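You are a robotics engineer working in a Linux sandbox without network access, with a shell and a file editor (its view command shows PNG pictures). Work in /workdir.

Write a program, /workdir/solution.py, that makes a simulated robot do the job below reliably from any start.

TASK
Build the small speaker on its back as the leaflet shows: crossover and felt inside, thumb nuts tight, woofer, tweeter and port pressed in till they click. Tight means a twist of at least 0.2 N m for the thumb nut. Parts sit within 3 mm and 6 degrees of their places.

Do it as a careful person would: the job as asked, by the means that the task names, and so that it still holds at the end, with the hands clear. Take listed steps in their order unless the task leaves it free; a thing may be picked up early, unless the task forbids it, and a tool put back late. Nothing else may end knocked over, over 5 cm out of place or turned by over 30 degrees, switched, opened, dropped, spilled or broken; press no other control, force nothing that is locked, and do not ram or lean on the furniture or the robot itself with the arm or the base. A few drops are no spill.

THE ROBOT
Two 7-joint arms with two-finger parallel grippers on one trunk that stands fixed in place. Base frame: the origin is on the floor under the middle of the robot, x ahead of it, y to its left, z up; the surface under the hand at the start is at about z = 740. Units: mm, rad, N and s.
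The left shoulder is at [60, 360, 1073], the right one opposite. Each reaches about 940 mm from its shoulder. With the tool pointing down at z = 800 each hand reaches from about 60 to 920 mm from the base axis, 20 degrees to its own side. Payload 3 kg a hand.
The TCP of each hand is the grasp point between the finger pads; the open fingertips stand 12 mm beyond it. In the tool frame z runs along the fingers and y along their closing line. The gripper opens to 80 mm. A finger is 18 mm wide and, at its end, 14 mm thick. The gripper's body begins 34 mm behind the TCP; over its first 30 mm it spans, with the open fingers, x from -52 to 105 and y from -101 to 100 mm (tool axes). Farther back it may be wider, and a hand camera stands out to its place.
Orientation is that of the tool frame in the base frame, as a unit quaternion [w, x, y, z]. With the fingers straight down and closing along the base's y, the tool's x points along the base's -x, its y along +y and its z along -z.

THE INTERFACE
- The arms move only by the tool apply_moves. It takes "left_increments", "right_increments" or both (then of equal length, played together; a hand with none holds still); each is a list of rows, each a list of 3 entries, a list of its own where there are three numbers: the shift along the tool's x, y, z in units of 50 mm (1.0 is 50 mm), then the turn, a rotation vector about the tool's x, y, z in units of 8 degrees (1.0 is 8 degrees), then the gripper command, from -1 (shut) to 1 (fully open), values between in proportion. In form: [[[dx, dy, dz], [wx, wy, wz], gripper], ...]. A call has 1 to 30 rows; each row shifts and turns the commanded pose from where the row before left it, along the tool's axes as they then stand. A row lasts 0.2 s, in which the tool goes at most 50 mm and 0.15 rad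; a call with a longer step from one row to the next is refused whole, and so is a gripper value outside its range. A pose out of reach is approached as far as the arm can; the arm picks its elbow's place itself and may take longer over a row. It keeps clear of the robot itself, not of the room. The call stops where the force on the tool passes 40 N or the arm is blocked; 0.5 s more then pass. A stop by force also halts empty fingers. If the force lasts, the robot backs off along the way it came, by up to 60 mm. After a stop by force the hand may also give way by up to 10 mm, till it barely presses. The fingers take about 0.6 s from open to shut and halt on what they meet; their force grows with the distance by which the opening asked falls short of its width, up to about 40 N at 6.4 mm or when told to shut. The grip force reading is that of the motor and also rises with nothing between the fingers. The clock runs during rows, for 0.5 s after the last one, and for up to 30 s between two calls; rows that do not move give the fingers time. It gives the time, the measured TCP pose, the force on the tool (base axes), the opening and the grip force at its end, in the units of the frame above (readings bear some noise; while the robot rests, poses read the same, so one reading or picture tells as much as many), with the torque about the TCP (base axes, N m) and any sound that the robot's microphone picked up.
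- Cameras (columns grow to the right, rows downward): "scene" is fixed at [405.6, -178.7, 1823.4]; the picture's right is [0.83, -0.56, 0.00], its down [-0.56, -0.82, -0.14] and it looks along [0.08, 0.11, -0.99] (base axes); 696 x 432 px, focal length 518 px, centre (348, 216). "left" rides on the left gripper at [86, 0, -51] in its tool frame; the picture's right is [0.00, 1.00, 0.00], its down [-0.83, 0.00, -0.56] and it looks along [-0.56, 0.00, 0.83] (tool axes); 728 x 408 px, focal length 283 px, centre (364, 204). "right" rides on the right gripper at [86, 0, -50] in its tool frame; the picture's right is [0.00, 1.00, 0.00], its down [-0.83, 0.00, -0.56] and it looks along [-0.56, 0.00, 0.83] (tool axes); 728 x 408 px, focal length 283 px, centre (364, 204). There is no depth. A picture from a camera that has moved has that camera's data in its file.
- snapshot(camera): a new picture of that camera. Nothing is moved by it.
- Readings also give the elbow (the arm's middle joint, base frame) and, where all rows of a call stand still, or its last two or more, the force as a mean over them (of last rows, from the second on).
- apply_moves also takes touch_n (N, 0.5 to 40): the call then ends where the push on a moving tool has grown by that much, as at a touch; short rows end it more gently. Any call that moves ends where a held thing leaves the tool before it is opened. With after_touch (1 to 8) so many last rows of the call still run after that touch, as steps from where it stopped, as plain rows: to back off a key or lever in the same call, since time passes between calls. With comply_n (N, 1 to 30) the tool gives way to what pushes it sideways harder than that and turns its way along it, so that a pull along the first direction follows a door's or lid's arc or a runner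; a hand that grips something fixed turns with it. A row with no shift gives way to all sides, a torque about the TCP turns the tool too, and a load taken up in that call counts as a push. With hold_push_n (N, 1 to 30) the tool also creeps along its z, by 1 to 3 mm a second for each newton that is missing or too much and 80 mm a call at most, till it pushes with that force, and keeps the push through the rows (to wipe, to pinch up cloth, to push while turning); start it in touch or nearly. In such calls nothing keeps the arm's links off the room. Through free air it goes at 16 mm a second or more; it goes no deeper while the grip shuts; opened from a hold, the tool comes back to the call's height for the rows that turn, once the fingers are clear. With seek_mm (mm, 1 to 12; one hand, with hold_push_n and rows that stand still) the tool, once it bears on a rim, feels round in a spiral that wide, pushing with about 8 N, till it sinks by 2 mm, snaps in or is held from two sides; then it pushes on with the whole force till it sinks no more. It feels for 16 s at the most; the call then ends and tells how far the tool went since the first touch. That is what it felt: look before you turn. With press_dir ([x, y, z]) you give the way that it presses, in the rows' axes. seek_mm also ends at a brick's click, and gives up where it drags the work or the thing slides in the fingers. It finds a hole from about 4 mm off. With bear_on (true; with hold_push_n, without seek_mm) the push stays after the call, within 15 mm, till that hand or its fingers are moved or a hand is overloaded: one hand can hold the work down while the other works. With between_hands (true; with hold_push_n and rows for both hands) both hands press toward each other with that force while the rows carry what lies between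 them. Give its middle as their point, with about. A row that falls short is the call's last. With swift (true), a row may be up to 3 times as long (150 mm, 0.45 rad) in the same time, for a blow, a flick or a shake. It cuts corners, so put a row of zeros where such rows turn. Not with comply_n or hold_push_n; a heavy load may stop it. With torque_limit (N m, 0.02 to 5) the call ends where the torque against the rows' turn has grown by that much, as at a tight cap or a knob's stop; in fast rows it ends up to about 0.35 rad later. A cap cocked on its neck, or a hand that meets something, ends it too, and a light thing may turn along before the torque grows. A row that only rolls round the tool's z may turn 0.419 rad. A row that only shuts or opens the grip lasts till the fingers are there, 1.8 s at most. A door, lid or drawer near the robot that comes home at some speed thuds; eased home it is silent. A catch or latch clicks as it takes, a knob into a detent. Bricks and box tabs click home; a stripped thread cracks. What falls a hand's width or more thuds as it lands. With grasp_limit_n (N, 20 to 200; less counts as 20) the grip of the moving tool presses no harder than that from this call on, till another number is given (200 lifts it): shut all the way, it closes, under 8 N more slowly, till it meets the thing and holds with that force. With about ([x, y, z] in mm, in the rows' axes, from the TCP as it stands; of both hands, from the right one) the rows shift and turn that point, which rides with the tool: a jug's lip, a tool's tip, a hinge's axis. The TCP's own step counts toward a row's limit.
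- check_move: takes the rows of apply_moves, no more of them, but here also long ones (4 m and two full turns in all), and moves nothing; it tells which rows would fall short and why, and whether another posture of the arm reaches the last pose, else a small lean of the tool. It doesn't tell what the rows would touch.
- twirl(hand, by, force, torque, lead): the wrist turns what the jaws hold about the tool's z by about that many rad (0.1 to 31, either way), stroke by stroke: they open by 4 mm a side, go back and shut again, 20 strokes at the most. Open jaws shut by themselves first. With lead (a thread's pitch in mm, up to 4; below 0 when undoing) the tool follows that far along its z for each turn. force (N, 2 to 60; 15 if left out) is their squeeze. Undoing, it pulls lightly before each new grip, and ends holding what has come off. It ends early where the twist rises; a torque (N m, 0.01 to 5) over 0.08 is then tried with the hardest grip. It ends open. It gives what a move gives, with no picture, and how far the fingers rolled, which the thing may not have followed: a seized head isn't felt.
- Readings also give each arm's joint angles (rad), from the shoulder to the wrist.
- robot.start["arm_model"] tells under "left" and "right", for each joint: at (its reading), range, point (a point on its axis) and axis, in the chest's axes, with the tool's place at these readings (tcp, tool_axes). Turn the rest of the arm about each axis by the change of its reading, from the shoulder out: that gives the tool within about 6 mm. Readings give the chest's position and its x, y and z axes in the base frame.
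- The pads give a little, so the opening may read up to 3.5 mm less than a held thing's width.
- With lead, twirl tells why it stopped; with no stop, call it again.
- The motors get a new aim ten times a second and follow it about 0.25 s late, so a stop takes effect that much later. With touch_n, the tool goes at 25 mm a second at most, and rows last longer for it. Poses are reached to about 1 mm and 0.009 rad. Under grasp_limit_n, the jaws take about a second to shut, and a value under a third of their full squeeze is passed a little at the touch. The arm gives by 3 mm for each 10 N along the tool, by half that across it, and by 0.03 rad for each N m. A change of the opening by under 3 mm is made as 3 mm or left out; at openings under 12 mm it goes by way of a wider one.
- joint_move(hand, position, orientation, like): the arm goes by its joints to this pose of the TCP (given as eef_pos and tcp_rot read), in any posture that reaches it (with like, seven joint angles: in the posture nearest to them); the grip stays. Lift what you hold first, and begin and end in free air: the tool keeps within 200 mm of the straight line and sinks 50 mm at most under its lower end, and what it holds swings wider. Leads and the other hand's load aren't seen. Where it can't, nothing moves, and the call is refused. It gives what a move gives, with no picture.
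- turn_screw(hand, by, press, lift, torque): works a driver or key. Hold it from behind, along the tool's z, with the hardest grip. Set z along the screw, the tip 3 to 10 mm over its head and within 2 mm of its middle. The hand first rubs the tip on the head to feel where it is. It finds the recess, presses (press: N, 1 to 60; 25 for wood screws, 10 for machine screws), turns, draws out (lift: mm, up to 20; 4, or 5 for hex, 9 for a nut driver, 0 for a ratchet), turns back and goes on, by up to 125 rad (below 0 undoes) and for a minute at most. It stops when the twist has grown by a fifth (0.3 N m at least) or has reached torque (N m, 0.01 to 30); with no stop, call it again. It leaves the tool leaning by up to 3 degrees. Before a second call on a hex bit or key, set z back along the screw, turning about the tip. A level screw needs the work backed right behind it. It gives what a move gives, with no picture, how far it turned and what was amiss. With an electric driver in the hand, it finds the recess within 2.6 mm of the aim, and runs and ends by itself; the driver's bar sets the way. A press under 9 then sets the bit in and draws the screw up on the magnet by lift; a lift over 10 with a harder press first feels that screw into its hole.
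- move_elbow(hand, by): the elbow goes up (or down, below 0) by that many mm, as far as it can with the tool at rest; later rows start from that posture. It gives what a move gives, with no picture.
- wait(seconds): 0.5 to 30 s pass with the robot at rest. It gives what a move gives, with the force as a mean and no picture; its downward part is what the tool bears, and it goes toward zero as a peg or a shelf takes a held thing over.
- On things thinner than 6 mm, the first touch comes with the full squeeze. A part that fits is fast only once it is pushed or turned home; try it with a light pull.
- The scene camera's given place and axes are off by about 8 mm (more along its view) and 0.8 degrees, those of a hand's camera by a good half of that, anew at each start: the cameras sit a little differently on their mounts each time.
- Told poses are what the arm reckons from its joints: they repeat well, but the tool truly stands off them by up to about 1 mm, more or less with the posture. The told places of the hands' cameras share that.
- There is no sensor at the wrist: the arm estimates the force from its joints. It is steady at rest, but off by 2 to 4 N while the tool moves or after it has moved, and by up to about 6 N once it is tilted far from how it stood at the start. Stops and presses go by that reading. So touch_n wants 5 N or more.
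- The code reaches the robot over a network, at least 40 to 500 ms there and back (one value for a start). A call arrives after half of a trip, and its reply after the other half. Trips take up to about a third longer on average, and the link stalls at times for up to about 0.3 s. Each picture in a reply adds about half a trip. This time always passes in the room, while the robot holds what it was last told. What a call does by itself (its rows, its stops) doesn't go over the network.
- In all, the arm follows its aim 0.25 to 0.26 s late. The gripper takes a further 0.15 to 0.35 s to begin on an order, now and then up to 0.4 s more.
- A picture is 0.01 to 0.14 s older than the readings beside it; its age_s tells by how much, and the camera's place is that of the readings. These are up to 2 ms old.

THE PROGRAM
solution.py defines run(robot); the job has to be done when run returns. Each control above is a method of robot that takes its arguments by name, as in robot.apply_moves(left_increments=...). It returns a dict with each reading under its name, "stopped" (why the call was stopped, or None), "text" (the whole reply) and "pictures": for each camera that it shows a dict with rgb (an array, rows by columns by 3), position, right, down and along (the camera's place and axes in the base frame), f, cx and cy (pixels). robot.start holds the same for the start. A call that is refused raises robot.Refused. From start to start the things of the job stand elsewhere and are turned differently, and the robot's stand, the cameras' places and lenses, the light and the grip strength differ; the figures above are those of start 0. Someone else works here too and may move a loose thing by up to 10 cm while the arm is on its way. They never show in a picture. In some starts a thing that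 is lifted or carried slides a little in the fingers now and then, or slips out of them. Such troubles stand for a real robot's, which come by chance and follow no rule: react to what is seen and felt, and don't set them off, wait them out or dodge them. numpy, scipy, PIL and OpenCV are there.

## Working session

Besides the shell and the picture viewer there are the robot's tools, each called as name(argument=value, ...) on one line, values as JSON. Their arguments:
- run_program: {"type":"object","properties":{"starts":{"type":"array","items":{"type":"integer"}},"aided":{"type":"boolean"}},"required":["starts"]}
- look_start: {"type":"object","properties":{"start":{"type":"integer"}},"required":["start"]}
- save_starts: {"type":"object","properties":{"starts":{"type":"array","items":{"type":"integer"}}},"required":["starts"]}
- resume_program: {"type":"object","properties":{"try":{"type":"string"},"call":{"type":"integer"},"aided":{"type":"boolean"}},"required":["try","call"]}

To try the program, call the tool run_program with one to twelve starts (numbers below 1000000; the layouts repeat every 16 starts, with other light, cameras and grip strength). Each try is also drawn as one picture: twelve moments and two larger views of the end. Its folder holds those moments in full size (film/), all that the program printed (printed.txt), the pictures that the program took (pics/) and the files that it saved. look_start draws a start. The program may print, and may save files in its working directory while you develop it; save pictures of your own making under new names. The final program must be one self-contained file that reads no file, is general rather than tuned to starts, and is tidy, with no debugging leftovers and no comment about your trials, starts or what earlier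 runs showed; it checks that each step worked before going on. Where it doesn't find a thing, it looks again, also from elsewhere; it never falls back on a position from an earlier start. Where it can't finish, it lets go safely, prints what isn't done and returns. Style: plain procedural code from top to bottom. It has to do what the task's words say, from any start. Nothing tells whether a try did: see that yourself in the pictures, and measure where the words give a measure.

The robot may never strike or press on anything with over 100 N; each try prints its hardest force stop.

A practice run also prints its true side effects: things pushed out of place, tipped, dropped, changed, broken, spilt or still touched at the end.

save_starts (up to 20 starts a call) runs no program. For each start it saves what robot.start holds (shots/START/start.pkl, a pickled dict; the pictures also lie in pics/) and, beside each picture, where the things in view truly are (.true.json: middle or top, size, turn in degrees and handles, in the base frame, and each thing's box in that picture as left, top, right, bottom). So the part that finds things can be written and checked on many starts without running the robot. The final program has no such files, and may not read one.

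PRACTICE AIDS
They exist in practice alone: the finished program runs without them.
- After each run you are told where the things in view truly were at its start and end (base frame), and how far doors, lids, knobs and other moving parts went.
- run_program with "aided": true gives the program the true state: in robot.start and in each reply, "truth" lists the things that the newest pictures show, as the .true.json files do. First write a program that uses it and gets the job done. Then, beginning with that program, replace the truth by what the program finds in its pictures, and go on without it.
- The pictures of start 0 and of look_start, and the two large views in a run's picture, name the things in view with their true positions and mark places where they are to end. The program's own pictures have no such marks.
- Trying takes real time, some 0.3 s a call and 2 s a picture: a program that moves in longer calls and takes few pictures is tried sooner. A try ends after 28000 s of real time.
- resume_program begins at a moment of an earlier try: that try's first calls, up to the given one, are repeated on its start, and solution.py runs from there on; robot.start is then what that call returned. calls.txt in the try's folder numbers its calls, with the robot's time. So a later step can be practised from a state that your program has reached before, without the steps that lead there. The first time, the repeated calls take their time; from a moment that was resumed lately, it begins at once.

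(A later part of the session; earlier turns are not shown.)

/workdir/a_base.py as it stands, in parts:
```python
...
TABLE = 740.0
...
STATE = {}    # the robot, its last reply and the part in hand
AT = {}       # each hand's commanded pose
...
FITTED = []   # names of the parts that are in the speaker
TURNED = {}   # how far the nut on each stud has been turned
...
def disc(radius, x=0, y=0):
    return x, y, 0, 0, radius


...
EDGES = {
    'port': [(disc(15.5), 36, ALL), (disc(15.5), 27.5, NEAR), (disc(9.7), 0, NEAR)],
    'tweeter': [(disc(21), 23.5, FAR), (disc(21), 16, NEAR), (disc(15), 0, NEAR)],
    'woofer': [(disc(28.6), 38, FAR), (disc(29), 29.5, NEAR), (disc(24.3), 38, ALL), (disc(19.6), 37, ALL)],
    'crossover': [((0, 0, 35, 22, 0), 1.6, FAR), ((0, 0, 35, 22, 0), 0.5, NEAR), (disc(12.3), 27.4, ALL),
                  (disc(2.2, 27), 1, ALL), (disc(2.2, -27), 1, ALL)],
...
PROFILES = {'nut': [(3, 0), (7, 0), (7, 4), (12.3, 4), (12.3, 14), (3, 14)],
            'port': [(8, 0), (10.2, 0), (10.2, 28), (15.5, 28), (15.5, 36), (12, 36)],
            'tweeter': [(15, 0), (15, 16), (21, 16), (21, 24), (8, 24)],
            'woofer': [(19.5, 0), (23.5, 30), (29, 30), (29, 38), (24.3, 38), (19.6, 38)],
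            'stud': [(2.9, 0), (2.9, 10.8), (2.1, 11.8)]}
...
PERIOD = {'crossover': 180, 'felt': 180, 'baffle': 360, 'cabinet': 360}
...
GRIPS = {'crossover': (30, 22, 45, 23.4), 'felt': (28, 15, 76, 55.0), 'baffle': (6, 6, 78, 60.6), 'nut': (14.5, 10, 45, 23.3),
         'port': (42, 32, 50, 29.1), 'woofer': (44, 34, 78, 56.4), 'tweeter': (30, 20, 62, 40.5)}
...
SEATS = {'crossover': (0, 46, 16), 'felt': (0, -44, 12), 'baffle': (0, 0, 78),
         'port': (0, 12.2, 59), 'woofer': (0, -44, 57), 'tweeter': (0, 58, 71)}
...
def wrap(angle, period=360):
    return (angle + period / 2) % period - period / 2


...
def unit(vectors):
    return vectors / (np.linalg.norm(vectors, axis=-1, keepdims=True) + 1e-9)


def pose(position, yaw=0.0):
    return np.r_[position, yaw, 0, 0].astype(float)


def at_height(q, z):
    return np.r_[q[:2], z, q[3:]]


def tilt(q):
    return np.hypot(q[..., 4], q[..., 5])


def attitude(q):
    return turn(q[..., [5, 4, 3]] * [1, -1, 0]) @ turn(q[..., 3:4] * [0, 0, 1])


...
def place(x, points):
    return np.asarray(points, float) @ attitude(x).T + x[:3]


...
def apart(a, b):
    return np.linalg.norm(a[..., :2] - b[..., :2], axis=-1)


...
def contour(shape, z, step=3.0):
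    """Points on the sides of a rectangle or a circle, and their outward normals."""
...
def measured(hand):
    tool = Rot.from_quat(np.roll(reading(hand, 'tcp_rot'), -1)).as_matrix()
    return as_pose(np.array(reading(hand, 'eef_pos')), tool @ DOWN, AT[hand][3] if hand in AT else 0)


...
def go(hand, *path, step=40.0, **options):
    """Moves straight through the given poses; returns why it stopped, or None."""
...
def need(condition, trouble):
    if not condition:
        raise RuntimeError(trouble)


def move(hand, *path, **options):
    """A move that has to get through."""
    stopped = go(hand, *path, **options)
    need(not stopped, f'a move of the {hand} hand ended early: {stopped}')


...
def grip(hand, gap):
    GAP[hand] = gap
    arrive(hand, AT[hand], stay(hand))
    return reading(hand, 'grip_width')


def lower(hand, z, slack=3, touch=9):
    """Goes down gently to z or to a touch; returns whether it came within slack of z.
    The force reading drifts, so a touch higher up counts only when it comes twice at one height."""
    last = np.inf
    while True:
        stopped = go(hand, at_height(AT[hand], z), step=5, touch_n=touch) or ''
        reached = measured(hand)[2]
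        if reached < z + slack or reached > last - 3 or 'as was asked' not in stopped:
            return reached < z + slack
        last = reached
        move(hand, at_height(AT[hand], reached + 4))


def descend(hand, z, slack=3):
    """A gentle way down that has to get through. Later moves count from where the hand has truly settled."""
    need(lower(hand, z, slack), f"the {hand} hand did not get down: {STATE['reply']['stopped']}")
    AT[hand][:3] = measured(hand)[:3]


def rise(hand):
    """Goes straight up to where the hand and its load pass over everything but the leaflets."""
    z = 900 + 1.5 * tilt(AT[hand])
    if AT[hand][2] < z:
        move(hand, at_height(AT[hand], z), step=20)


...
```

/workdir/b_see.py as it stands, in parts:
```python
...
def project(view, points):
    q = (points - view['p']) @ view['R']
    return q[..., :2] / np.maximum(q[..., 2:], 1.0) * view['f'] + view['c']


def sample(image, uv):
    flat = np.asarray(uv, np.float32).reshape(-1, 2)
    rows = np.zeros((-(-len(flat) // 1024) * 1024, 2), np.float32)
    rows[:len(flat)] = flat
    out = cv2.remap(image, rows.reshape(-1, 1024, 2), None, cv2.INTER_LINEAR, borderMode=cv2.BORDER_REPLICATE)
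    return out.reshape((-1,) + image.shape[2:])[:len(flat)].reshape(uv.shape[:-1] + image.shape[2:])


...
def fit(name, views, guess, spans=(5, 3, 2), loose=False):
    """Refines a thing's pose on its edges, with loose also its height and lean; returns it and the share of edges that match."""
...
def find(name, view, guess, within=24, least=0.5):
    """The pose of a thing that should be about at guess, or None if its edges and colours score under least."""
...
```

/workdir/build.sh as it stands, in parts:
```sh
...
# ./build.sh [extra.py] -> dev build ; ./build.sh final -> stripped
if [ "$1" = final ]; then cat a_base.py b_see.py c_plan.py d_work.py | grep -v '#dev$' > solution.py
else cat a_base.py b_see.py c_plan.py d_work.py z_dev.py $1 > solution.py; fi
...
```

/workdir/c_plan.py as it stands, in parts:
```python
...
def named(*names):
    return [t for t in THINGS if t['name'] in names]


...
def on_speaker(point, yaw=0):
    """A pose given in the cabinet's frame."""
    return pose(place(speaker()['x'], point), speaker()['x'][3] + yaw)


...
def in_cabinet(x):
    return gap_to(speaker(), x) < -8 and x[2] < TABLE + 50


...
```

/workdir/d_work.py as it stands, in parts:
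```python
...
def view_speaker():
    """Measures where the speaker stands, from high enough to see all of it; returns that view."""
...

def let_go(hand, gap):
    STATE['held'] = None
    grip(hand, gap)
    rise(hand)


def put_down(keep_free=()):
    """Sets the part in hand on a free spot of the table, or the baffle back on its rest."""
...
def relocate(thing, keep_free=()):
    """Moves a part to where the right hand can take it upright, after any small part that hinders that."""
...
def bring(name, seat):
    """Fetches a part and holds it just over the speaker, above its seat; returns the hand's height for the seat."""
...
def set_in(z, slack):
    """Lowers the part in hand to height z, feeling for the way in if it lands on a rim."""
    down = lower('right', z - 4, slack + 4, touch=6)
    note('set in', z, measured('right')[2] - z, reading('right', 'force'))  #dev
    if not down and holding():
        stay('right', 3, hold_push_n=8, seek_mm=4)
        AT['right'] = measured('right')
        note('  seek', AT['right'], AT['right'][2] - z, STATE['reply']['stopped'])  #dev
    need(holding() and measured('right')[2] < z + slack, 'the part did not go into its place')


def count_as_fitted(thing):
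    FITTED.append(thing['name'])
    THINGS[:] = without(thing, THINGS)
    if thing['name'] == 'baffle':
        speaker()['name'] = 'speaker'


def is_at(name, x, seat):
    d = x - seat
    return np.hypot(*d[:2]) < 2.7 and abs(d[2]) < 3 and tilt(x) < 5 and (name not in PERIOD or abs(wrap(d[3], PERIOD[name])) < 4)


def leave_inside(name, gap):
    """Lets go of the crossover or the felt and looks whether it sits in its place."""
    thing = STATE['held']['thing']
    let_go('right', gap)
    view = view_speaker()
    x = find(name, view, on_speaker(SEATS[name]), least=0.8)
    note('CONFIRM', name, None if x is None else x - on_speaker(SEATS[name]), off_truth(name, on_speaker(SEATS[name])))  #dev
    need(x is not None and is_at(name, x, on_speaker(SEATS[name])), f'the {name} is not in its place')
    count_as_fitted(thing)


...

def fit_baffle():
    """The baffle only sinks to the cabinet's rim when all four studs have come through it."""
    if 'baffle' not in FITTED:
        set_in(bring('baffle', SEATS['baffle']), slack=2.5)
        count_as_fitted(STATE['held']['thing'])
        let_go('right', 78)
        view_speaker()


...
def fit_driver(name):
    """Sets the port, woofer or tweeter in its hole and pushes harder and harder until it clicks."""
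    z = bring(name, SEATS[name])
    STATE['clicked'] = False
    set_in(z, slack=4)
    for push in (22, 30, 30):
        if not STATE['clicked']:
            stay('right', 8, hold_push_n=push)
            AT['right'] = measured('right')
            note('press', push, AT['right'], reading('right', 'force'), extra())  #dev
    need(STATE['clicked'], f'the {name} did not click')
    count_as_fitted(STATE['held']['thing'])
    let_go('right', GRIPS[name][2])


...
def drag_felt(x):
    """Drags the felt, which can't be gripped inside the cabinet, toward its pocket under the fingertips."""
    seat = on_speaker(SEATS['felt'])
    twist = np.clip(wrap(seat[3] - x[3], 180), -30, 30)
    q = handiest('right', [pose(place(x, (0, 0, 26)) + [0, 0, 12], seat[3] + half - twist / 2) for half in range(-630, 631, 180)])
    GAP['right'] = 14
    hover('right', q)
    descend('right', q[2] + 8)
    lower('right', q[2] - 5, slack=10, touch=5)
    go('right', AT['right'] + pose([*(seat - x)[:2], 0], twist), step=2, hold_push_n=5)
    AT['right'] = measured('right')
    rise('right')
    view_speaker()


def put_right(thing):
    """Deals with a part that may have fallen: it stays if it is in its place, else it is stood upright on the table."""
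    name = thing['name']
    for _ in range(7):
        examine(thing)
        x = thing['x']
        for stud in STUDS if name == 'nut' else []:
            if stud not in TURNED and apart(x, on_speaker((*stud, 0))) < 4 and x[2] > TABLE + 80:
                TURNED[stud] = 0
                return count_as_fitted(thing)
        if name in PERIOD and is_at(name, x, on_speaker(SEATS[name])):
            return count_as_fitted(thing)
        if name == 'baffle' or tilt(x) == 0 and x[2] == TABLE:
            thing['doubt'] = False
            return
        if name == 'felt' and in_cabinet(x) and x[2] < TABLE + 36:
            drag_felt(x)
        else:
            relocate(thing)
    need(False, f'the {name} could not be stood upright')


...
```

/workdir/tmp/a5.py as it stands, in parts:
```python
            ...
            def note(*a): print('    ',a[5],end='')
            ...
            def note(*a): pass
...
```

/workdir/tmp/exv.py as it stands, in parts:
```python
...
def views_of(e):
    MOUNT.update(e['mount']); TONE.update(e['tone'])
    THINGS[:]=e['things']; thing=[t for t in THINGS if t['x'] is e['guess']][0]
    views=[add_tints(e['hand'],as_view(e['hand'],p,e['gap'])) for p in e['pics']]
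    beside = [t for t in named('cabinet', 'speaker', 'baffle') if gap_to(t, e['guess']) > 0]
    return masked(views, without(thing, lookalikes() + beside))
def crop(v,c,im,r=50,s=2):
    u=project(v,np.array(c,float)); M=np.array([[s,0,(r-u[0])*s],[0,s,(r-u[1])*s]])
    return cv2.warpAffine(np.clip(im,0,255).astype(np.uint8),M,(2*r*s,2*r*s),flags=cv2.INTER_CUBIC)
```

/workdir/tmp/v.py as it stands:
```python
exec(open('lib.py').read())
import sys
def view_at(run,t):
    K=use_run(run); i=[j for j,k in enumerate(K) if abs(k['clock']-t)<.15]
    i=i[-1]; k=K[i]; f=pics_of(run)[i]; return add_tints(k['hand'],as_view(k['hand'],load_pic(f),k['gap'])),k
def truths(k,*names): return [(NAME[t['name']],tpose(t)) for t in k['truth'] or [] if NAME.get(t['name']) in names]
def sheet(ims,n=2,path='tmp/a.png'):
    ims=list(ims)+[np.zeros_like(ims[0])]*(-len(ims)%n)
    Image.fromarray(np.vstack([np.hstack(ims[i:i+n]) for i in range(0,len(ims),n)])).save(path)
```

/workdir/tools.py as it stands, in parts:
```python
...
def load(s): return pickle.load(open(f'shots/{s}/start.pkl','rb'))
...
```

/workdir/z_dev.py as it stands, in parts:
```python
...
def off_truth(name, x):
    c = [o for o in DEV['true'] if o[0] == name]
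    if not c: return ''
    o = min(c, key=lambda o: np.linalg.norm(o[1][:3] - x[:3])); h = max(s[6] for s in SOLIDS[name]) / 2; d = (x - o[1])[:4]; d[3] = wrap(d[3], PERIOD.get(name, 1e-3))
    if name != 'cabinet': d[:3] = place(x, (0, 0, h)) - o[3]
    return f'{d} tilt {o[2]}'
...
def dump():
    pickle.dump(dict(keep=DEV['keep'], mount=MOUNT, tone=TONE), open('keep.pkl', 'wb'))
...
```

```bash
cd /workdir && grep -h 'CONFIRM cross' runs/028*/log.txt runs/032*/log.txt | cut -c1-110; python - <<'EOF'
import re
def sub(f,a,b):
    s=open(f).read(); assert s.count(a)==1,(f,a,s.count(a)); open(f,'w').write(s.replace(a,b))
sub('a_base.py','''        stopped = go(hand, at_height(AT[hand], z), step=5, touch_n=touch) or ''
        reached = measured(hand)[2]
        if reached < z + slack or reached > last - 3 or 'as was asked' not in stopped:
            return reached < z + slack
        last = reached
''','''        stopped = go(hand, at_height(AT[hand], z), step=5, touch_n=touch)
        reached = measured(hand)[2]
        if reached < z + slack or reached > last - 3 or stopped and 'as was asked' not in stopped:
            return reached < z + slack
        last = AT[hand][2] = reached
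''')
s=open('d_work.py').read()
a=s.index('def is_at('); b=s.index('def fit_baffle')
s=s[:a]+'''def is_at(name, x, within):
    seat = on_speaker(SEATS[name])
    return apart(x, seat) < within and abs(x[2] - seat[2]) < 3 and tilt(x) < 5 and abs(wrap(x[3] - seat[3], PERIOD[name])) < 5


def confirm(thing):
    """Looks whether the crossover or the felt, which was felt to be down, is still in its place."""
    name, view = thing['name'], view_speaker()
    x = find(name, view, on_speaker(SEATS[name]), least=0.8)
    note('CONFIRM', name, None if x is None else x - on_speaker(SEATS[name]), off_truth(name, on_speaker(SEATS[name])))  #dev
    need(x is not None and is_at(name, x, within=5), f'the {name} is not in its place')
    count_as_fitted(thing)


def fit_crossover():
    if 'crossover' not in FITTED:
        set_in(bring('crossover', SEATS['crossover']), slack=3.5)
        confirm(let_go('right', 40))


def felt_is_down():
    """Feels for the felt's top with the fingertips: on the ribs round its pocket it stands higher."""
    return lower('right', TABLE + 46, slack=6, touch=5) and measured('right')[2] > TABLE + 48


def fit_felt():
    """The fingers can only open while their thick part is over the rim, so the felt sinks the last bit by itself."""
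    if 'felt' not in FITTED:
        bring('felt', SEATS['felt'])
        descend('right', TABLE + 62)
        grip('right', 59)
        need(grip('right', 24) < 30, 'the felt clings to the fingers')
        need(felt_is_down(), 'the felt is not down in its pocket')
        note('felt top', measured('right'))  #dev
        confirm(let_go('right', 24))


'''+s[b:]
open('d_work.py','w').write(s)
sub('d_work.py','''def let_go(hand, gap):
    STATE['held'] = None
    grip(hand, gap)
    rise(hand)
''','''def let_go(hand, gap):
    """Opens the fingers and takes the hand up; returns the part that it held, if any."""
    held, STATE['held'] = STATE['held'], None
    grip(hand, gap)
    rise(hand)
    return held and held['thing']
''')
sub('d_work.py','''        count_as_fitted(STATE['held']['thing'])
        let_go('right', 78)
''','''        count_as_fitted(let_go('right', 78))
''')
sub('d_work.py','''        count_as_fitted(STATE['held']['thing'])
        TURNED[stud] = 0
        let_go('right', 36)
''','''        count_as_fitted(let_go('right', 36))
        TURNED[stud] = 0
''')
sub('d_work.py','''    count_as_fitted(STATE['held']['thing'])
    let_go('right', GRIPS[name][2])
''','''    count_as_fitted(let_go('right', GRIPS[name][2]))
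''')
sub('d_work.py','set_in(z, slack=4)','set_in(z, slack=8)')
sub('d_work.py','''    """Drags the felt, which can't be gripped inside the cabinet, toward its pocket under the fingertips."""''',
'''    """Drags the felt, which can't be gripped inside the cabinet, toward its pocket; returns whether it sank in."""''')
sub('d_work.py','''    AT['right'] = measured('right')
    rise('right')
    view_speaker()
''','''    AT['right'] = measured('right')
    move('right', AT['right'] + pose([0, 0, 6]))
    down = felt_is_down()
    view_speaker()
    return down
''')
sub('d_work.py','''        if name in PERIOD and is_at(name, x, on_speaker(SEATS[name])):''','''        if name in ('crossover', 'baffle') and is_at(name, x, within=2.7):''')
sub('d_work.py','''        if name == 'felt' and in_cabinet(x) and x[2] < TABLE + 36:
            drag_felt(x)
        else:
            relocate(thing)
''','''        if name != 'felt' or not in_cabinet(x) or x[2] > TABLE + 36:
            relocate(thing)
        elif drag_felt(x):
            return confirm(thing)
''')
EOF
cat tmp/ex.py tmp/exv.py tmp/t6.py
```

```text
 110.4 CONFIRM crossover [0. 0. 0. 1. 0. 0.] [ 1.2 -0.5  0.  -0.7] tilt 0
  76.3 CONFIRM crossover [-0.3  0.2  0.   0.6  0.   0. ] [ 0.  -0.5  0.  -0.6] tilt 0
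 225.5 CONFIRM crossover [-0.9  0.3  0.   0.   0.   0. ] [ 0.7 -0.2  0.  -0.6] tilt 0
 209.4 CONFIRM crossover [-0.7 -0.1  0.   0.2  0.   0. ] [0.5 0.3 0.  0.2] tilt 0
 147.8 CONFIRM crossover [-0.8  1.2  0.   0.5  0.   0. ] [ 0.6 -1.3  0.  -0.4] tilt 0
  93.1 CONFIRM crossover [0.7 0.6 0.  0.4 0.  0. ] [ 1.4 -1.7  0.  -1. ] tilt 0
 156.2 CONFIRM crossover [1.  0.  0.  0.4 0.  0. ] [ 1.6  0.4  0.  -1.1] tilt 0
 200.3 CONFIRM crossover [-0.2  0.8  0.  -0.1  0.   0. ] [-0.6 -1.1  0.  -0.3] tilt 0
 100.7 CONFIRM crossover [-0.1  0.1  0.   0.4  0.   0. ] [ 0.7 -0.4  0.  -0.8] tilt 0
 122.5 CONFIRM crossover [-1.   1.3  0.   0.6  0.   0. ] [-1.6 -0.1  0.  -0.3] tilt 0
 175.8 CONFIRM crossover [-0.4  0.7  0.  -0.2  0.   0. ] [-0.4  0.7  0.  -0.3] tilt 0
 198.3 CONFIRM crossover [-0.2  0.8  0.   0.2  0.   0. ] [ 1.3 -0.4  0.  -0.5] tilt 0
  96.9 CONFIRM crossover [-0.7  0.6  0.   0.9  0.   0. ] [ 0.5 -0.7  0.  -0.4] tilt 0
  81.4 CONFIRM crossover [-0.6  0.5  0.   0.5  0.   0. ] [ 1.1  0.3  0.  -0.6] tilt 0
  90.9 CONFIRM crossover [-0.4  0.4  0.   0.8  0.   0. ] [ 0.4 -0.5  0.  -0.7] tilt 0
 188.1 CONFIRM crossover [-0.9  0.8  0.  -0.   0.   0. ] [-0.4  0.6  0.   0.4] tilt 0
 283.2 CONFIRM crossover [-1.3  0.9  0.   0.2  0.   0. ] [ 0.3  0.2  0.  -0.2] tilt 0
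 282.4 CONFIRM crossover [-0.3  0.7  0.   0.3  0.   0. ] [2.1 0.9 0.  0. ] tilt 0
# gathers the examine views of runs into tmp/exams.pkl
exec(open('tmp/v.py').read())
import re
out=[]
for run in sorted(sum((glob.glob('runs/'+p) for p in sys.argv[1:]),[])):
    K=use_run(run); P=pics_of(run); last=[]
    for line in open(run+'/log.txt'):
        w=line.split()
        if w[1]=='pic': last.append(int(w[2]))
        if w[1]=='EXAMINE':
            name=w[2]; ks=[K[i] for i in last[-3:]]
            pics=[load_pic(P[i]) for i in last[-3:]]
            mid=np.mean([k['at'][:3]+turn([0,0,k['at'][3]])@[40,0,0] for k in ks],0)
            thing=min([t for t in ks[0]['things'] if t['name']==name],key=lambda t:apart(t['x'],mid))
            T=[t for k in ks for t in k['truth'] if NAME.get(t['name'])==name]
            if not T: continue
            t=min(T,key=lambda t:apart(np.array(t['centre']),thing['x']))
            out.append(dict(run=run,clock=w[0],name=name,hand=ks[0]['hand'],pics=pics,gap=ks[0]['gap'],mount=dict(MOUNT),tone=dict(TONE),things=ks[0]['things'],guess=thing['x'],true=t))
pickle.dump(out,open('tmp/exams.pkl','wb')); print(len(out))
import collections; print(collections.Counter((e['name'],e['true']['tilt']) for e in out))
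exec(open('tmp/v.py').read())
E=pickle.load(open('tmp/exams.pkl','rb'))
def views_of(e):
    MOUNT.update(e['mount']); TONE.update(e['tone'])
    THINGS[:]=e['things']; thing=[t for t in THINGS if t['x'] is e['guess']][0]
    views=[add_tints(e['hand'],as_view(e['hand'],p,e['gap'])) for p in e['pics']]
    beside = [t for t in named('cabinet', 'speaker', 'baffle') if gap_to(t, e['guess']) > 0]
    return masked(views, without(thing, lookalikes() + beside))
def crop(v,c,im,r=50,s=2):
    u=project(v,np.array(c,float)); M=np.array([[s,0,(r-u[0])*s],[0,s,(r-u[1])*s]])
    return cv2.warpAffine(np.clip(im,0,255).astype(np.uint8),M,(2*r*s,2*r*s),flags=cv2.INTER_CUBIC)
exec(open('tmp/exv.py').read())
import time
part=int(sys.argv[1])
for i,e in enumerate(E):
    if i%2!=part: continue
    V=views_of(e); t0=time.time(); DEBUG.clear(); n=e['name']
    x=(flat_pose if n in PERIOD else round_pose)(n,V,e['guess']); h=max(s[6] for s in SOLIDS[n])/2
    by={}
    for s,t in DEBUG: by[t]=max(by.get(t,-9),s)
    print(i,e['run'][-2:],e['clock'],n,e['true']['tilt'],'got',round(tilt(x)),place(x,(0,0,h))-e['true']['centre'],' '.join('%d:%.2f'%k for k in sorted(by.items())),'%.0fs'%(time.time()-t0),flush=True)
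```

```bash
cd /workdir && cat > tmp/ed.py <<'EOF'
def sub(f,a,b):
    s=open(f).read(); assert s.count(a)==1,(f,a,s.count(a)); open(f,'w').write(s.replace(a,b))
EOF
python - <<'EOF'
exec(open('tmp/ed.py').read())
sub('d_work.py','''    """Opens the fingers and takes the hand up; returns the part that it held, if any."""
    held, STATE['held'] = STATE['held'], None
    grip(hand, gap)
    rise(hand)
    return held and held['thing']
''','''    STATE['held'] = None
    grip(hand, gap)
    rise(hand)
''')
sub('d_work.py','''        count_as_fitted(let_go('right', 78))
''','''        count_as_fitted(STATE['held']['thing'])
        let_go('right', 78)
''')
sub('d_work.py','''        count_as_fitted(let_go('right', 36))
        TURNED[stud] = 0
''','''        count_as_fitted(STATE['held']['thing'])
        TURNED[stud] = 0
        let_go('right', 36)
''')
sub('d_work.py','''    count_as_fitted(let_go('right', GRIPS[name][2]))
''','''    count_as_fitted(STATE['held']['thing'])
    let_go('right', GRIPS[name][2])
''')
sub('d_work.py','''def confirm(thing):''','''def confirm(name):''')
sub('d_work.py','''    name, view = thing['name'], view_speaker()
    x = find(name, view, on''','''    view = view_speaker()
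    x = find(name, view, on''')
sub('d_work.py','''is not in its place')
    count_as_fitted(thing)''','''is not in its place')
    count_as_fitted(named(name)[0])''')
sub('d_work.py','''        confirm(let_go('right', 40))''','''        let_go('right', 40)
        confirm('crossover')''')
sub('d_work.py','''        confirm(let_go('right', 24))''','''        let_go('right', 24)
        confirm('felt')''')
sub('d_work.py','''            return confirm(thing)''','''            return confirm(name)''')
sub('d_work.py','''    down = felt_is_down()
    view_speaker()
''','''    down = felt_is_down()
    rise('right')
    view_speaker()
''')
EOF
cp tmp/exams.pkl tmp/exams_028.pkl; python tmp/ex.py '028*' '032*'; python - <<'EOF'
import pickle
A=pickle.load(open('/workdir/tmp/exams_027.pkl','rb')); B=pickle.load(open('/workdir/tmp/exams.pkl','rb'))
E=[e for e in A+B if e['name'] not in ('felt','crossover','baffle')]
pickle.dump(E,open('/workdir/tmp/exams.pkl','wb'))
import collections; print(len(E),collections.Counter((e['name'],e['true']['tilt']) for e in E))
EOF
(python tmp/t6.py 0 > tmp/o0.txt & python tmp/t6.py 1 > tmp/o1.txt; wait); cat tmp/o0.txt tmp/o1.txt | sort -k4,4 -k1,1n
```

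```text
87
Counter({('felt', 0): 39, ('nut', 0): 13, ('crossover', 0): 8, ('baffle', 0): 8, ('tweeter', 0): 7, ('tweeter', 68): 3, ('felt', 180): 2, ('port', 0): 2, ('woofer', 0): 2, ('felt', 170): 1, ('nut', 90): 1, ('tweeter', 180): 1})
76 Counter({('nut', 0): 14, ('port', 0): 11, ('port', 79): 10, ('woofer', 72): 9, ('tweeter', 0): 8, ('woofer', 0): 6, ('tweeter', 180): 4, ('nut', 180): 4, ('tweeter', 68): 3, ('port', 83): 2, ('woofer', 180): 2, ('nut', 131): 1, ('port', 180): 1, ('nut', 90): 1})
3 11 273.9 nut 0 got 0 [0.5 0.5 0. ] 0:0.37 35:0.06 90:-0.12 135:-0.06 180:0.07 11s
4 11 284.7 nut 131 got 135 [ 1.    0.   -2.36] 0:0.12 35:0.05 90:-0.11 135:0.20 180:0.01 11s
18 14 316.5 nut 180 got 180 [1.5 0.  0. ] 0:0.35 35:0.22 90:-0.01 135:0.13 180:0.50 8s
19 14 328.2 nut 180 got 180 [0.  1.5 0. ] 0:0.32 35:0.24 90:-0.04 135:0.10 180:0.44 8s
29 t4 281.0 nut 180 got 180 [-1.  0.  3.] 0:0.34 35:0.21 90:0.03 135:0.05 180:0.57 9s
30 t4 293.6 nut 180 got 180 [-0.5  0.5  0. ] 0:0.32 35:0.23 90:-0.03 135:0.08 180:0.55 9s
47 48 596.5 nut 0 got 0 [1.5 0.5 0. ] 0:0.51 35:0.20 90:-0.04 135:0.09 180:0.21 8s
50 49 387.4 nut 0 got 0 [-0.5  0.  -3. ] 0:0.49 35:0.17 90:-0.07 135:0.06 180:0.14 8s
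51 49 452.9 nut 0 got 0 [ 1.  -1.5 -3. ] 0:0.53 35:0.18 90:-0.08 135:0.06 180:0.16 8s
52 49 519.7 nut 0 got 0 [ 1.   1.5 -3. ] 0:0.47 35:0.17 90:-0.08 135:0.05 180:0.12 8s
53 49 585.8 nut 0 got 0 [-2.  0.  0.] 0:0.49 35:0.16 90:-0.09 135:0.06 180:0.15 8s
54 57 1051.0 nut 0 got 0 [ 2.5 -1.  -3. ] 0:0.53 35:0.21 90:-0.06 135:0.09 180:0.17 8s
55 57 1129.7 nut 90 got 90 [ 1.    0.   -2.74] 0:0.01 35:0.02 90:0.30 135:-0.16 180:-0.15 8s
56 57 1207.4 nut 0 got 0 [-0.  -1.5 -3. ] 0:0.56 35:0.20 90:-0.06 135:0.10 180:0.23 10s
63 53 672.1 nut 0 got 0 [-1.5  0.   0. ] 0:0.51 35:0.17 90:-0.07 135:0.10 180:0.16 12s
64 53 753.4 nut 0 got 0 [-2.  0.  0.] 0:0.50 35:0.18 90:-0.08 135:0.07 180:0.18 11s
65 54 115.2 nut 0 got 0 [0.5 0.5 0. ] 0:0.51 35:0.25 90:-0.02 135:0.11 180:0.22 11s
66 54 907.6 nut 0 got 0 [ 0.5 -2.  -3. ] 0:0.55 35:0.29 90:-0.01 135:0.20 180:0.23 11s
67 54 1049.9 nut 0 got 0 [0. 0. 3.] 0:0.48 35:0.22 90:-0.04 135:0.11 180:0.18 12s
68 58 696.4 nut 0 got 0 [0.5 0.5 0. ] 0:0.52 35:0.22 90:-0.04 135:0.12 180:0.21 12s
1 11 251.9 port 83 got 79 [-1.    1.5  -3.74] 0:-0.16 35:-0.15 79:-0.02 135:-0.19 180:-0.19 12s
7 11 508.3 port 83 got 79 [ 0.5   2.5  -3.74] 0:-0.16 35:-0.15 79:-0.03 135:-0.18 180:-0.18 10s
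8 11 567.4 port 79 got 79 [ 0.   1.5 -2.7] 0:-0.10 35:-0.12 79:0.14 135:-0.14 180:-0.10 10s
9 11 615.5 port 0 got 0 [ 1.  1. -3.] 0:0.26 35:0.03 79:-0.04 135:-0.06 180:0.07 10s
10 11 733.3 port 0 got 0 [ 0.5 -2.   0. ] 0:0.27 35:0.03 79:-0.05 135:-0.05 180:0.07 10s
11 11 781.7 port 79 got 79 [0.5  2.   0.18] 0:-0.14 35:-0.15 79:0.02 135:-0.16 180:-0.13 11s
12 11 834.4 port 0 got 0 [ 1.   0.5 -3. ] 0:0.28 35:0.08 79:-0.05 135:-0.05 180:0.06 9s
13 11 897.3 port 79 got 79 [-1.   -1.    3.26] 0:-0.18 35:-0.16 79:-0.00 135:-0.16 180:-0.21 10s
14 11 956.5 port 0 got 0 [ 0.5 -0.5  0. ] 0:0.26 35:0.02 79:-0.07 135:-0.07 180:0.02 9s
20 14 342.7 port 180 got 180 [ 1.   0.5 -3. ] 0:-0.15 35:-0.13 79:-0.12 135:-0.14 180:0.27 8s
27 t4 256.7 port 79 got 79 [-0.5   0.    0.18] 0:-0.09 35:-0.11 79:0.10 135:-0.17 180:-0.13 8s
36 t4 761.6 port 79 got 79 [1.   0.   0.18] 0:-0.10 35:-0.11 79:0.12 135:-0.17 180:-0.12 10s
37 t4 812.4 port 0 got 0 [-0. -1.  3.] 0:0.26 35:0.04 79:-0.03 135:-0.09 180:0.04 9s
38 t4 878.9 port 79 got 79 [ 4.    2.   -2.74] 0:-0.14 35:-0.15 79:-0.01 135:-0.16 180:-0.14 9s
39 t4 933.0 port 0 got 0 [ 0.5  1.5 -3. ] 0:0.23 35:0.06 79:-0.07 135:-0.07 180:0.01 8s
40 t4 1062.8 port 79 got 79 [-0.5  -0.5   3.18] 0:-0.11 35:-0.12 79:0.18 135:-0.17 180:-0.12 9s
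41 t4 1130.0 port 0 got 0 [0.5 0.5 0. ] 0:0.26 35:0.01 79:-0.08 135:-0.08 180:0.04 8s
42 t4 1194.7 port 79 got 79 [ 4.    2.   -2.74] 0:-0.14 35:-0.14 79:-0.01 135:-0.16 180:-0.13 8s
43 t4 1242.5 port 0 got 0 [-1.  -0.5  0. ] 0:0.25 35:0.06 79:-0.06 135:-0.07 180:0.02 8s
44 t4 1291.9 port 79 got 79 [0.5  1.   0.26] 0:-0.15 35:-0.14 79:0.01 135:-0.16 180:-0.13 9s
45 t4 1338.6 port 0 got 0 [ 0.  -0.5  0. ] 0:0.25 35:0.05 79:-0.07 135:-0.08 180:0.02 10s
46 t4 1402.8 port 79 got 79 [ 3.5   3.5  -2.82] 0:-0.11 35:-0.14 79:0.00 135:-0.14 180:-0.13 8s
48 48 1187.2 port 0 got 0 [ 1.5 -0.5  0. ] 0:0.27 35:0.03 79:-0.07 135:-0.08 180:0.03 8s
69 71 1271.2 port 0 got 0 [-0.5  2.   0. ] 0:0.27 35:0.04 79:-0.06 135:-0.07 180:0.08 12s
2 11 263.8 tweeter 180 got 180 [-0.5  0.  -3. ] 0:-0.03 35:-0.10 69:-0.11 135:-0.10 180:0.21 12s
15 11 967.4 tweeter 180 got 180 [-2.  -0.5  0. ] 0:-0.03 35:-0.11 69:-0.10 135:-0.09 180:0.20 8s
17 14 304.2 tweeter 180 got 180 [ 0.  -1.5  0. ] 0:0.05 35:-0.06 69:-0.08 135:-0.05 180:0.34 8s
28 t4 269.0 tweeter 0 got 0 [ 1.5  0.  -3. ] 0:0.25 35:0.07 69:-0.00 135:0.06 180:0.07 9s
49 48 1405.2 tweeter 0 got 0 [ 0.5  0.5 -3. ] 0:0.25 35:0.06 69:-0.01 135:0.07 180:0.09 8s
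57 57 1854.4 tweeter 68 got 180 [ 0.  -2.5 -6. ] 0:-0.02 35:-0.07 69:-0.01 135:-0.12 180:0.05 9s
58 57 1929.9 tweeter 68 got 69 [ 1. -2.  0.] 0:-0.02 35:-0.08 69:0.10 135:-0.15 180:0.06 11s
59 57 2006.6 tweeter 0 got 0 [-1.  -0.5 -3. ] 0:0.28 35:0.05 69:0.00 135:0.07 180:0.13 10s
62 50 1455.4 tweeter 0 got 0 [-2.  1. -3.] 0:0.26 35:0.06 69:-0.00 135:0.05 180:0.09 11s
70 71 1456.8 tweeter 68 got 180 [-4.  -3.5 -3. ] 0:-0.08 35:-0.11 69:-0.04 135:-0.12 180:-0.02 11s
71 71 1527.5 tweeter 180 got 180 [-2.  1.  3.] 0:0.03 35:-0.06 69:-0.08 135:-0.06 180:0.27 11s
72 71 1585.0 tweeter 0 got 180 [-1.  1. -3.] 0:0.18 35:0.13 69:0.03 135:0.11 180:0.20 11s
73 71 1657.2 tweeter 0 got 0 [ 0.5  0.5 -3. ] 0:0.20 35:0.10 69:0.00 135:0.09 180:0.10 11s
74 71 1766.3 tweeter 0 got 0 [-1.  0.  0.] 0:0.23 35:0.08 69:0.01 135:0.07 180:0.12 11s
75 71 1882.2 tweeter 0 got 0 [ 0.5  0.5 -3. ] 0:0.23 35:0.07 69:0.00 135:0.07 180:0.12 11s
0 11 241.2 woofer 72 got 72 [-3.5   1.5   3.41] 0:-0.05 35:-0.07 72:0.15 135:-0.01 180:-0.03 12s
5 11 333.8 woofer 72 got 72 [ 2.5   0.   -2.59] 0:-0.05 35:-0.08 72:0.14 135:-0.02 180:-0.03 11s
6 11 396.3 woofer 180 got 180 [-1.5  0.  -3. ] 0:-0.08 35:-0.14 72:-0.14 135:-0.13 180:0.18 11s
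16 14 289.8 woofer 0 got 0 [ 1.5 -1.   0. ] 0:0.41 35:0.05 72:-0.05 135:0.04 180:0.05 8s
21 14 443.8 woofer 0 got 0 [ 0. -1.  0.] 0:0.39 35:0.05 72:-0.04 135:0.04 180:0.04 8s
22 14 504.9 woofer 72 got 72 [ 0.5  -0.    0.36] 0:-0.15 35:-0.16 72:0.25 135:-0.13 180:-0.10 9s
23 14 567.2 woofer 0 got 0 [ 1.   0.5 -3. ] 0:0.33 35:0.04 72:-0.06 135:0.01 180:0.08 9s
24 14 620.8 woofer 72 got 72 [1.5  3.   0.36] 0:0.01 35:-0.01 72:0.16 135:0.01 180:0.01 9s
25 14 684.8 woofer 180 got 180 [-1.  -0.5  0. ] 0:-0.07 35:-0.12 72:-0.14 135:-0.11 180:0.18 8s
26 t4 243.7 woofer 72 got 72 [0.   2.5  0.41] 0:-0.06 35:-0.09 72:0.14 135:-0.02 180:-0.04 9s
31 t4 349.4 woofer 72 got 72 [1.5  2.5  0.41] 0:-0.06 35:-0.09 72:0.15 135:-0.02 180:-0.05 9s
32 t4 423.9 woofer 72 got 72 [1.5  1.   0.36] 0:-0.08 35:-0.10 72:0.15 135:-0.07 180:-0.02 10s
33 t4 501.0 woofer 72 got 72 [ 2.    2.5  -2.59] 0:-0.05 35:-0.08 72:0.15 135:-0.07 180:-0.03 10s
34 t4 551.2 woofer 0 got 0 [ 1.  0. -3.] 0:0.35 35:0.07 72:-0.07 135:0.03 180:0.11 10s
35 t4 617.1 woofer 72 got 72 [-3.5   1.5   0.36] 0:-0.14 35:-0.16 72:-0.00 135:-0.13 180:-0.08 10s
60 60 1178.9 woofer 0 got 0 [ 0.5 -1.5  3. ] 0:0.36 35:0.02 72:-0.05 135:0.01 180:0.08 11s
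61 60 1283.1 woofer 0 got 0 [1. 1. 0.] 0:0.34 35:0.02 72:-0.06 135:0.00 180:0.08 11s
```

```bash
cd /workdir && cat > tmp/t7.py <<'EOF'
exec(open('tmp/exv.py').read())
ims=[]
for i in map(int,sys.argv[1:]):
    e=E[i]; V=views_of(e)
    for v,p in zip(V,e['pics']):
        im=crop(v,e['true']['centre'],p['rgb'].astype(np.float32),r=55,s=2.2) if 0 else crop(v,e['true']['centre'],p['rgb'].astype(np.float32),r=60,s=2)
        lo,hi=np.percentile(im,[0.5,70]); im=(np.clip((im-lo)/(hi-lo),0,1)**0.6*255).astype(np.uint8)
        cv2.putText(im,'%d t%d'%(i,e['true']['tilt']),(3,14),0,0.5,(255,0,0),1); ims.append(im)
sheet(ims,6)
EOF
python tmp/t7.py 57 58 70 72 71 2 73 28
```

```text
(no output)
```

View /workdir/tmp/a.png

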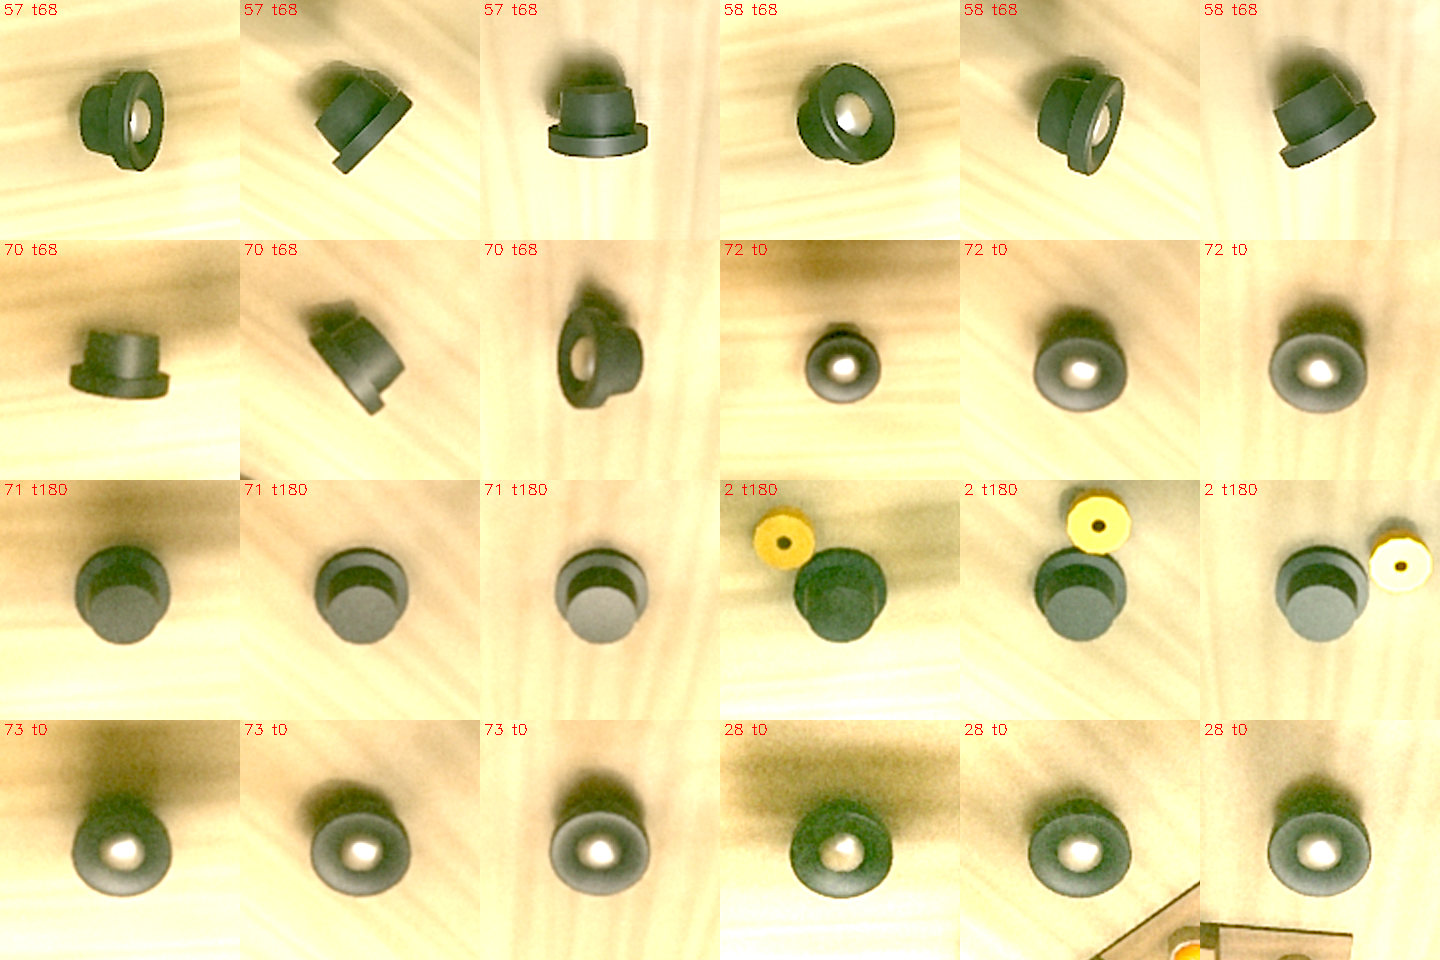

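```bash
cd /workdir && cat > tmp/t8.py <<'EOF'
exec(open('tmp/exv.py').read())
def round_outline(name, x, view):
    profile = np.array(PROFILES[name], float)
    eye = (view['p'] - x[:3]) @ attitude(x)
    points, normals = map(np.vstack, zip(*[contour(disc(r), z) for r, z in profile]))
    wall = np.vstack([np.linspace(a, b, int(max(b[1] - a[1], 0) / 2) + 2)[1:-1] for a, b in zip(profile, profile[1:])])
    flank = np.outer(wall[:, 0], unit(np.cross([0, 0, 1], eye))) + np.outer(wall[:, 1], [0, 0, 1])
    points = np.vstack([points, flank, flank * [-1, -1, 1]])
    tangents = np.vstack([np.cross([0, 0, 1], normals), np.tile([0, 0, 1], (2 * len(wall), 1))])
    section = np.vstack([profile, profile[::-1] * [-1, 1]])
    solid = cv2.erode(cv2.fillPoly(np.zeros((250, 250), np.float32), [np.int32(section * 5 + [0, 10])], 1), np.ones((5, 5)))
    sight = points[:, None] + unit(eye - points)[:, None] * np.arange(1, 60.0)[:, None]
    shows = sample(solid, np.dstack([np.hypot(sight[..., 0], sight[..., 1]) * 5, sight[..., 2] * 5 + 10])).max(1) < 0.5
    return points[shows], tangents[shows]
EDGES0=dict(EDGES)
if __name__=='__main__':
  name=sys.argv[1]; PROFILES[name]=eval(sys.argv[2]); EDGES.pop(name,None)
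  ims=[]
  for i in map(int,sys.argv[3:]):
    e=E[i]; V=views_of(e); c=np.array(e['true']['centre'],float); h=max(z for r,z in PROFILES[name])/2; tl=e['true']['tilt']
    best=[]
    for a in np.radians(range(0,360,15) if 0<tl<180 else [0]):
        x=np.r_[c,0,tl*np.cos(a),tl*np.sin(a)]; x[:3]+=c-place(x,(0,0,h))
        best.append(fit(name,V,x,(5,3,2),loose=True))
    x,m=max(best,key=lambda b:b[1]); print(i,x,tilt(x),m,place(x,(0,0,h))-c)
    for v,p in zip(V,e['pics']):
        s=4;r=42 if name!='woofer' else 60; s=168/r
        u0=project(v,c); M=np.array([[s,0,(r-u0[0])*s],[0,s,(r-u0[1])*s]]); im=cv2.warpAffine(p['rgb'],M,(336,336),flags=cv2.INTER_CUBIC).astype(float)
        lo,hi=np.percentile(im,[0.5,70]); im=(np.clip((im-lo)/(hi-lo),0,1)**0.6*255).astype(np.uint8)
        for u in project(v,place(x,round_outline(name,x,v)[0])): cv2.circle(im,tuple(np.round((u-u0+r)*s).astype(int)),1,(255,0,255),-1)
        ims.append(im)
  sheet(ims,3)
EOF
python tmp/t8.py tweeter "[(14.3,0),(15.8,16),(21,16),(21,22.5),(18.5,24),(8.5,19)]" 57 58 70 73
```

```text
57 [664.74  80.28 751.79   0.    -2.04 -67.33] 67.36209104373782 0.7837837837837838 [ 1.08  0.35 -1.59]
58 [659.56  59.76 751.55   0.    34.   -58.73] 67.8593467144214 0.7524557956777996 [ 0.99  0.38 -1.93]
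70 [455.41 -23.88 753.55   0.   -65.61  19.38] 68.41622244331082 0.6967370441458733 [ 0.12 -0.04 -0.04]
73 [456.95  15.71 741.49   0.     1.91  -2.62] 3.244416900514493 0.4896265560165975 [0.55 0.26 1.47]
```

View /workdir/tmp/a.png

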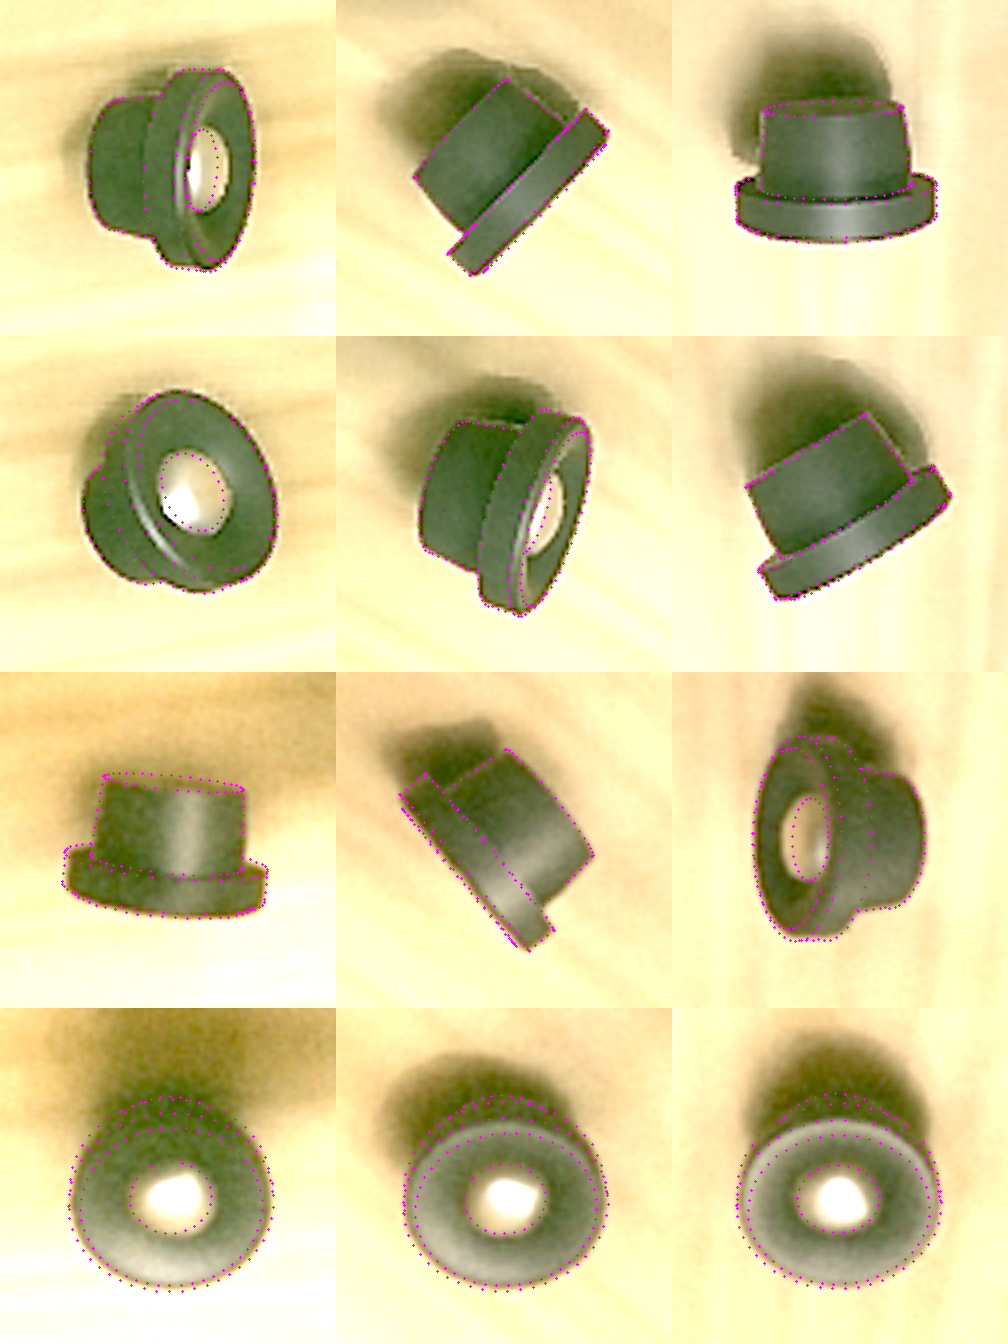

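```bash
cd /workdir && cat tmp/ds.py tmp/cs.py; python tmp/t8.py woofer "[(19.5,0),(23.5,30),(29,30),(29,38),(24.3,38),(19.6,37)]" 0 22 24 16 && cp tmp/a.png tmp/b.png; python tmp/t8.py port "[(8,0),(10.2,0),(10.2,28),(15.5,28),(15.5,36),(12,36)]" 8 11 38 9
```

```text
# gathers every find / in hand case of aided runs -> tmp/cases.pkl
exec(open('tmp/v.py').read())
import re
def vec(s): return np.array([float(v) for v in s.replace(',',' ').split()])
cases=[]
for run in sorted(sum((glob.glob(g) for g in sys.argv[1:]),[])):
    K=pickle.load(open(run+'/keep.pkl','rb'))['keep']; P=pics_of(run); i=None; hand_x=None
    for l in open(run+'/log.txt'):
        w=l.split()
        if w[1]=='pic': i=int(w[2]); hand_x=None; continue
        if w[1]=='find' or w[1:3]==['in','hand']:
            kind='find' if w[1]=='find' else 'hand'; name=w[2] if kind=='find' else w[3]
            v=re.findall(r'\[(.*?)\]',l); x=vec(v[0]); g=x-vec(v[1]); g=np.r_[g,0,0][:6]
            T=[t for t in K[i]['truth'] or [] if NAME.get(t['name'])==name]
            if not T: continue
            t=min(T,key=lambda t:apart(np.array(t['centre']),g))
            cases.append(dict(run=run,pic=P[i],i=i,hand=K[i]['hand'],gap=K[i]['gap'],fitted=K[i]['fitted'],kind=kind,name=name,guess=g,true=tpose(t),tilt=t['tilt'],held=hand_x,clock=K[i]['clock'],
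                 cab=[tpose(t) for t in K[i]['truth'] if t['name']=='speaker cabinet'], others=[(NAME[o['name']],tpose(o)) for o in K[i]['truth'] if o['name'] in NAME and o is not t]))
            if kind=='hand': hand_x=(name,x)
pickle.dump(cases,open('tmp/cases.pkl','wb'))
import collections; print(collections.Counter((c['kind'],c['name']) for c in cases))
exec(open('tmp/v.py').read())
CASES=pickle.load(open('tmp/cases.pkl','rb')); _run=[None]; _c={}
def case_view(c):
    if _run[0]!=c['run']: use_run(c['run']); _run[0]=c['run']
    FITTED[:]=c['fitted']
    v=add_tints(c['hand'],as_view(c['hand'],load_pic(c['pic']),c['gap']))
    if c['held']: v=masked([v],[dict(name=c['held'][0],x=c['held'][1])])[0]
    return v
0 [469.05 138.22 758.66   0.    63.4   35.37] 72.5995537672208 0.785831960461285 [0.22 0.39 0.34]
22 [408.05 103.78 759.23   0.   -49.82  52.57] 72.43031368198712 0.6655290102389079 [-0.49 -0.36  0.97]
24 [437.01 127.48 760.23   0.    53.56  49.86] 73.17101045013787 0.7387543252595156 [0.7  0.08 1.73]
16 [583.09 -17.36 740.76   0.    -0.59  -1.47] 1.5819533000638084 0.8085867620751341 [ 0.28 -0.87  0.75]
8 [421.52   1.56 749.06   0.   -59.78 -48.54] 77.00442301324034 0.8178217821782178 [ 0.13 -0.38  0.11]
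11 [442.8  106.2  749.48   0.    44.96  64.63] 78.72715892264375 0.7136563876651982 [-0.28 -0.29 -0.  ]
38 [519.26 124.26 750.44   0.    46.41  63.35] 78.53115895742117 0.7117516629711752 [-0.17  0.03  1.02]
9 [445.36  80.14 740.13   0.    -0.55  -0.93] 1.0830740534447056 0.72 [-0.47 -0.56  0.12]
```

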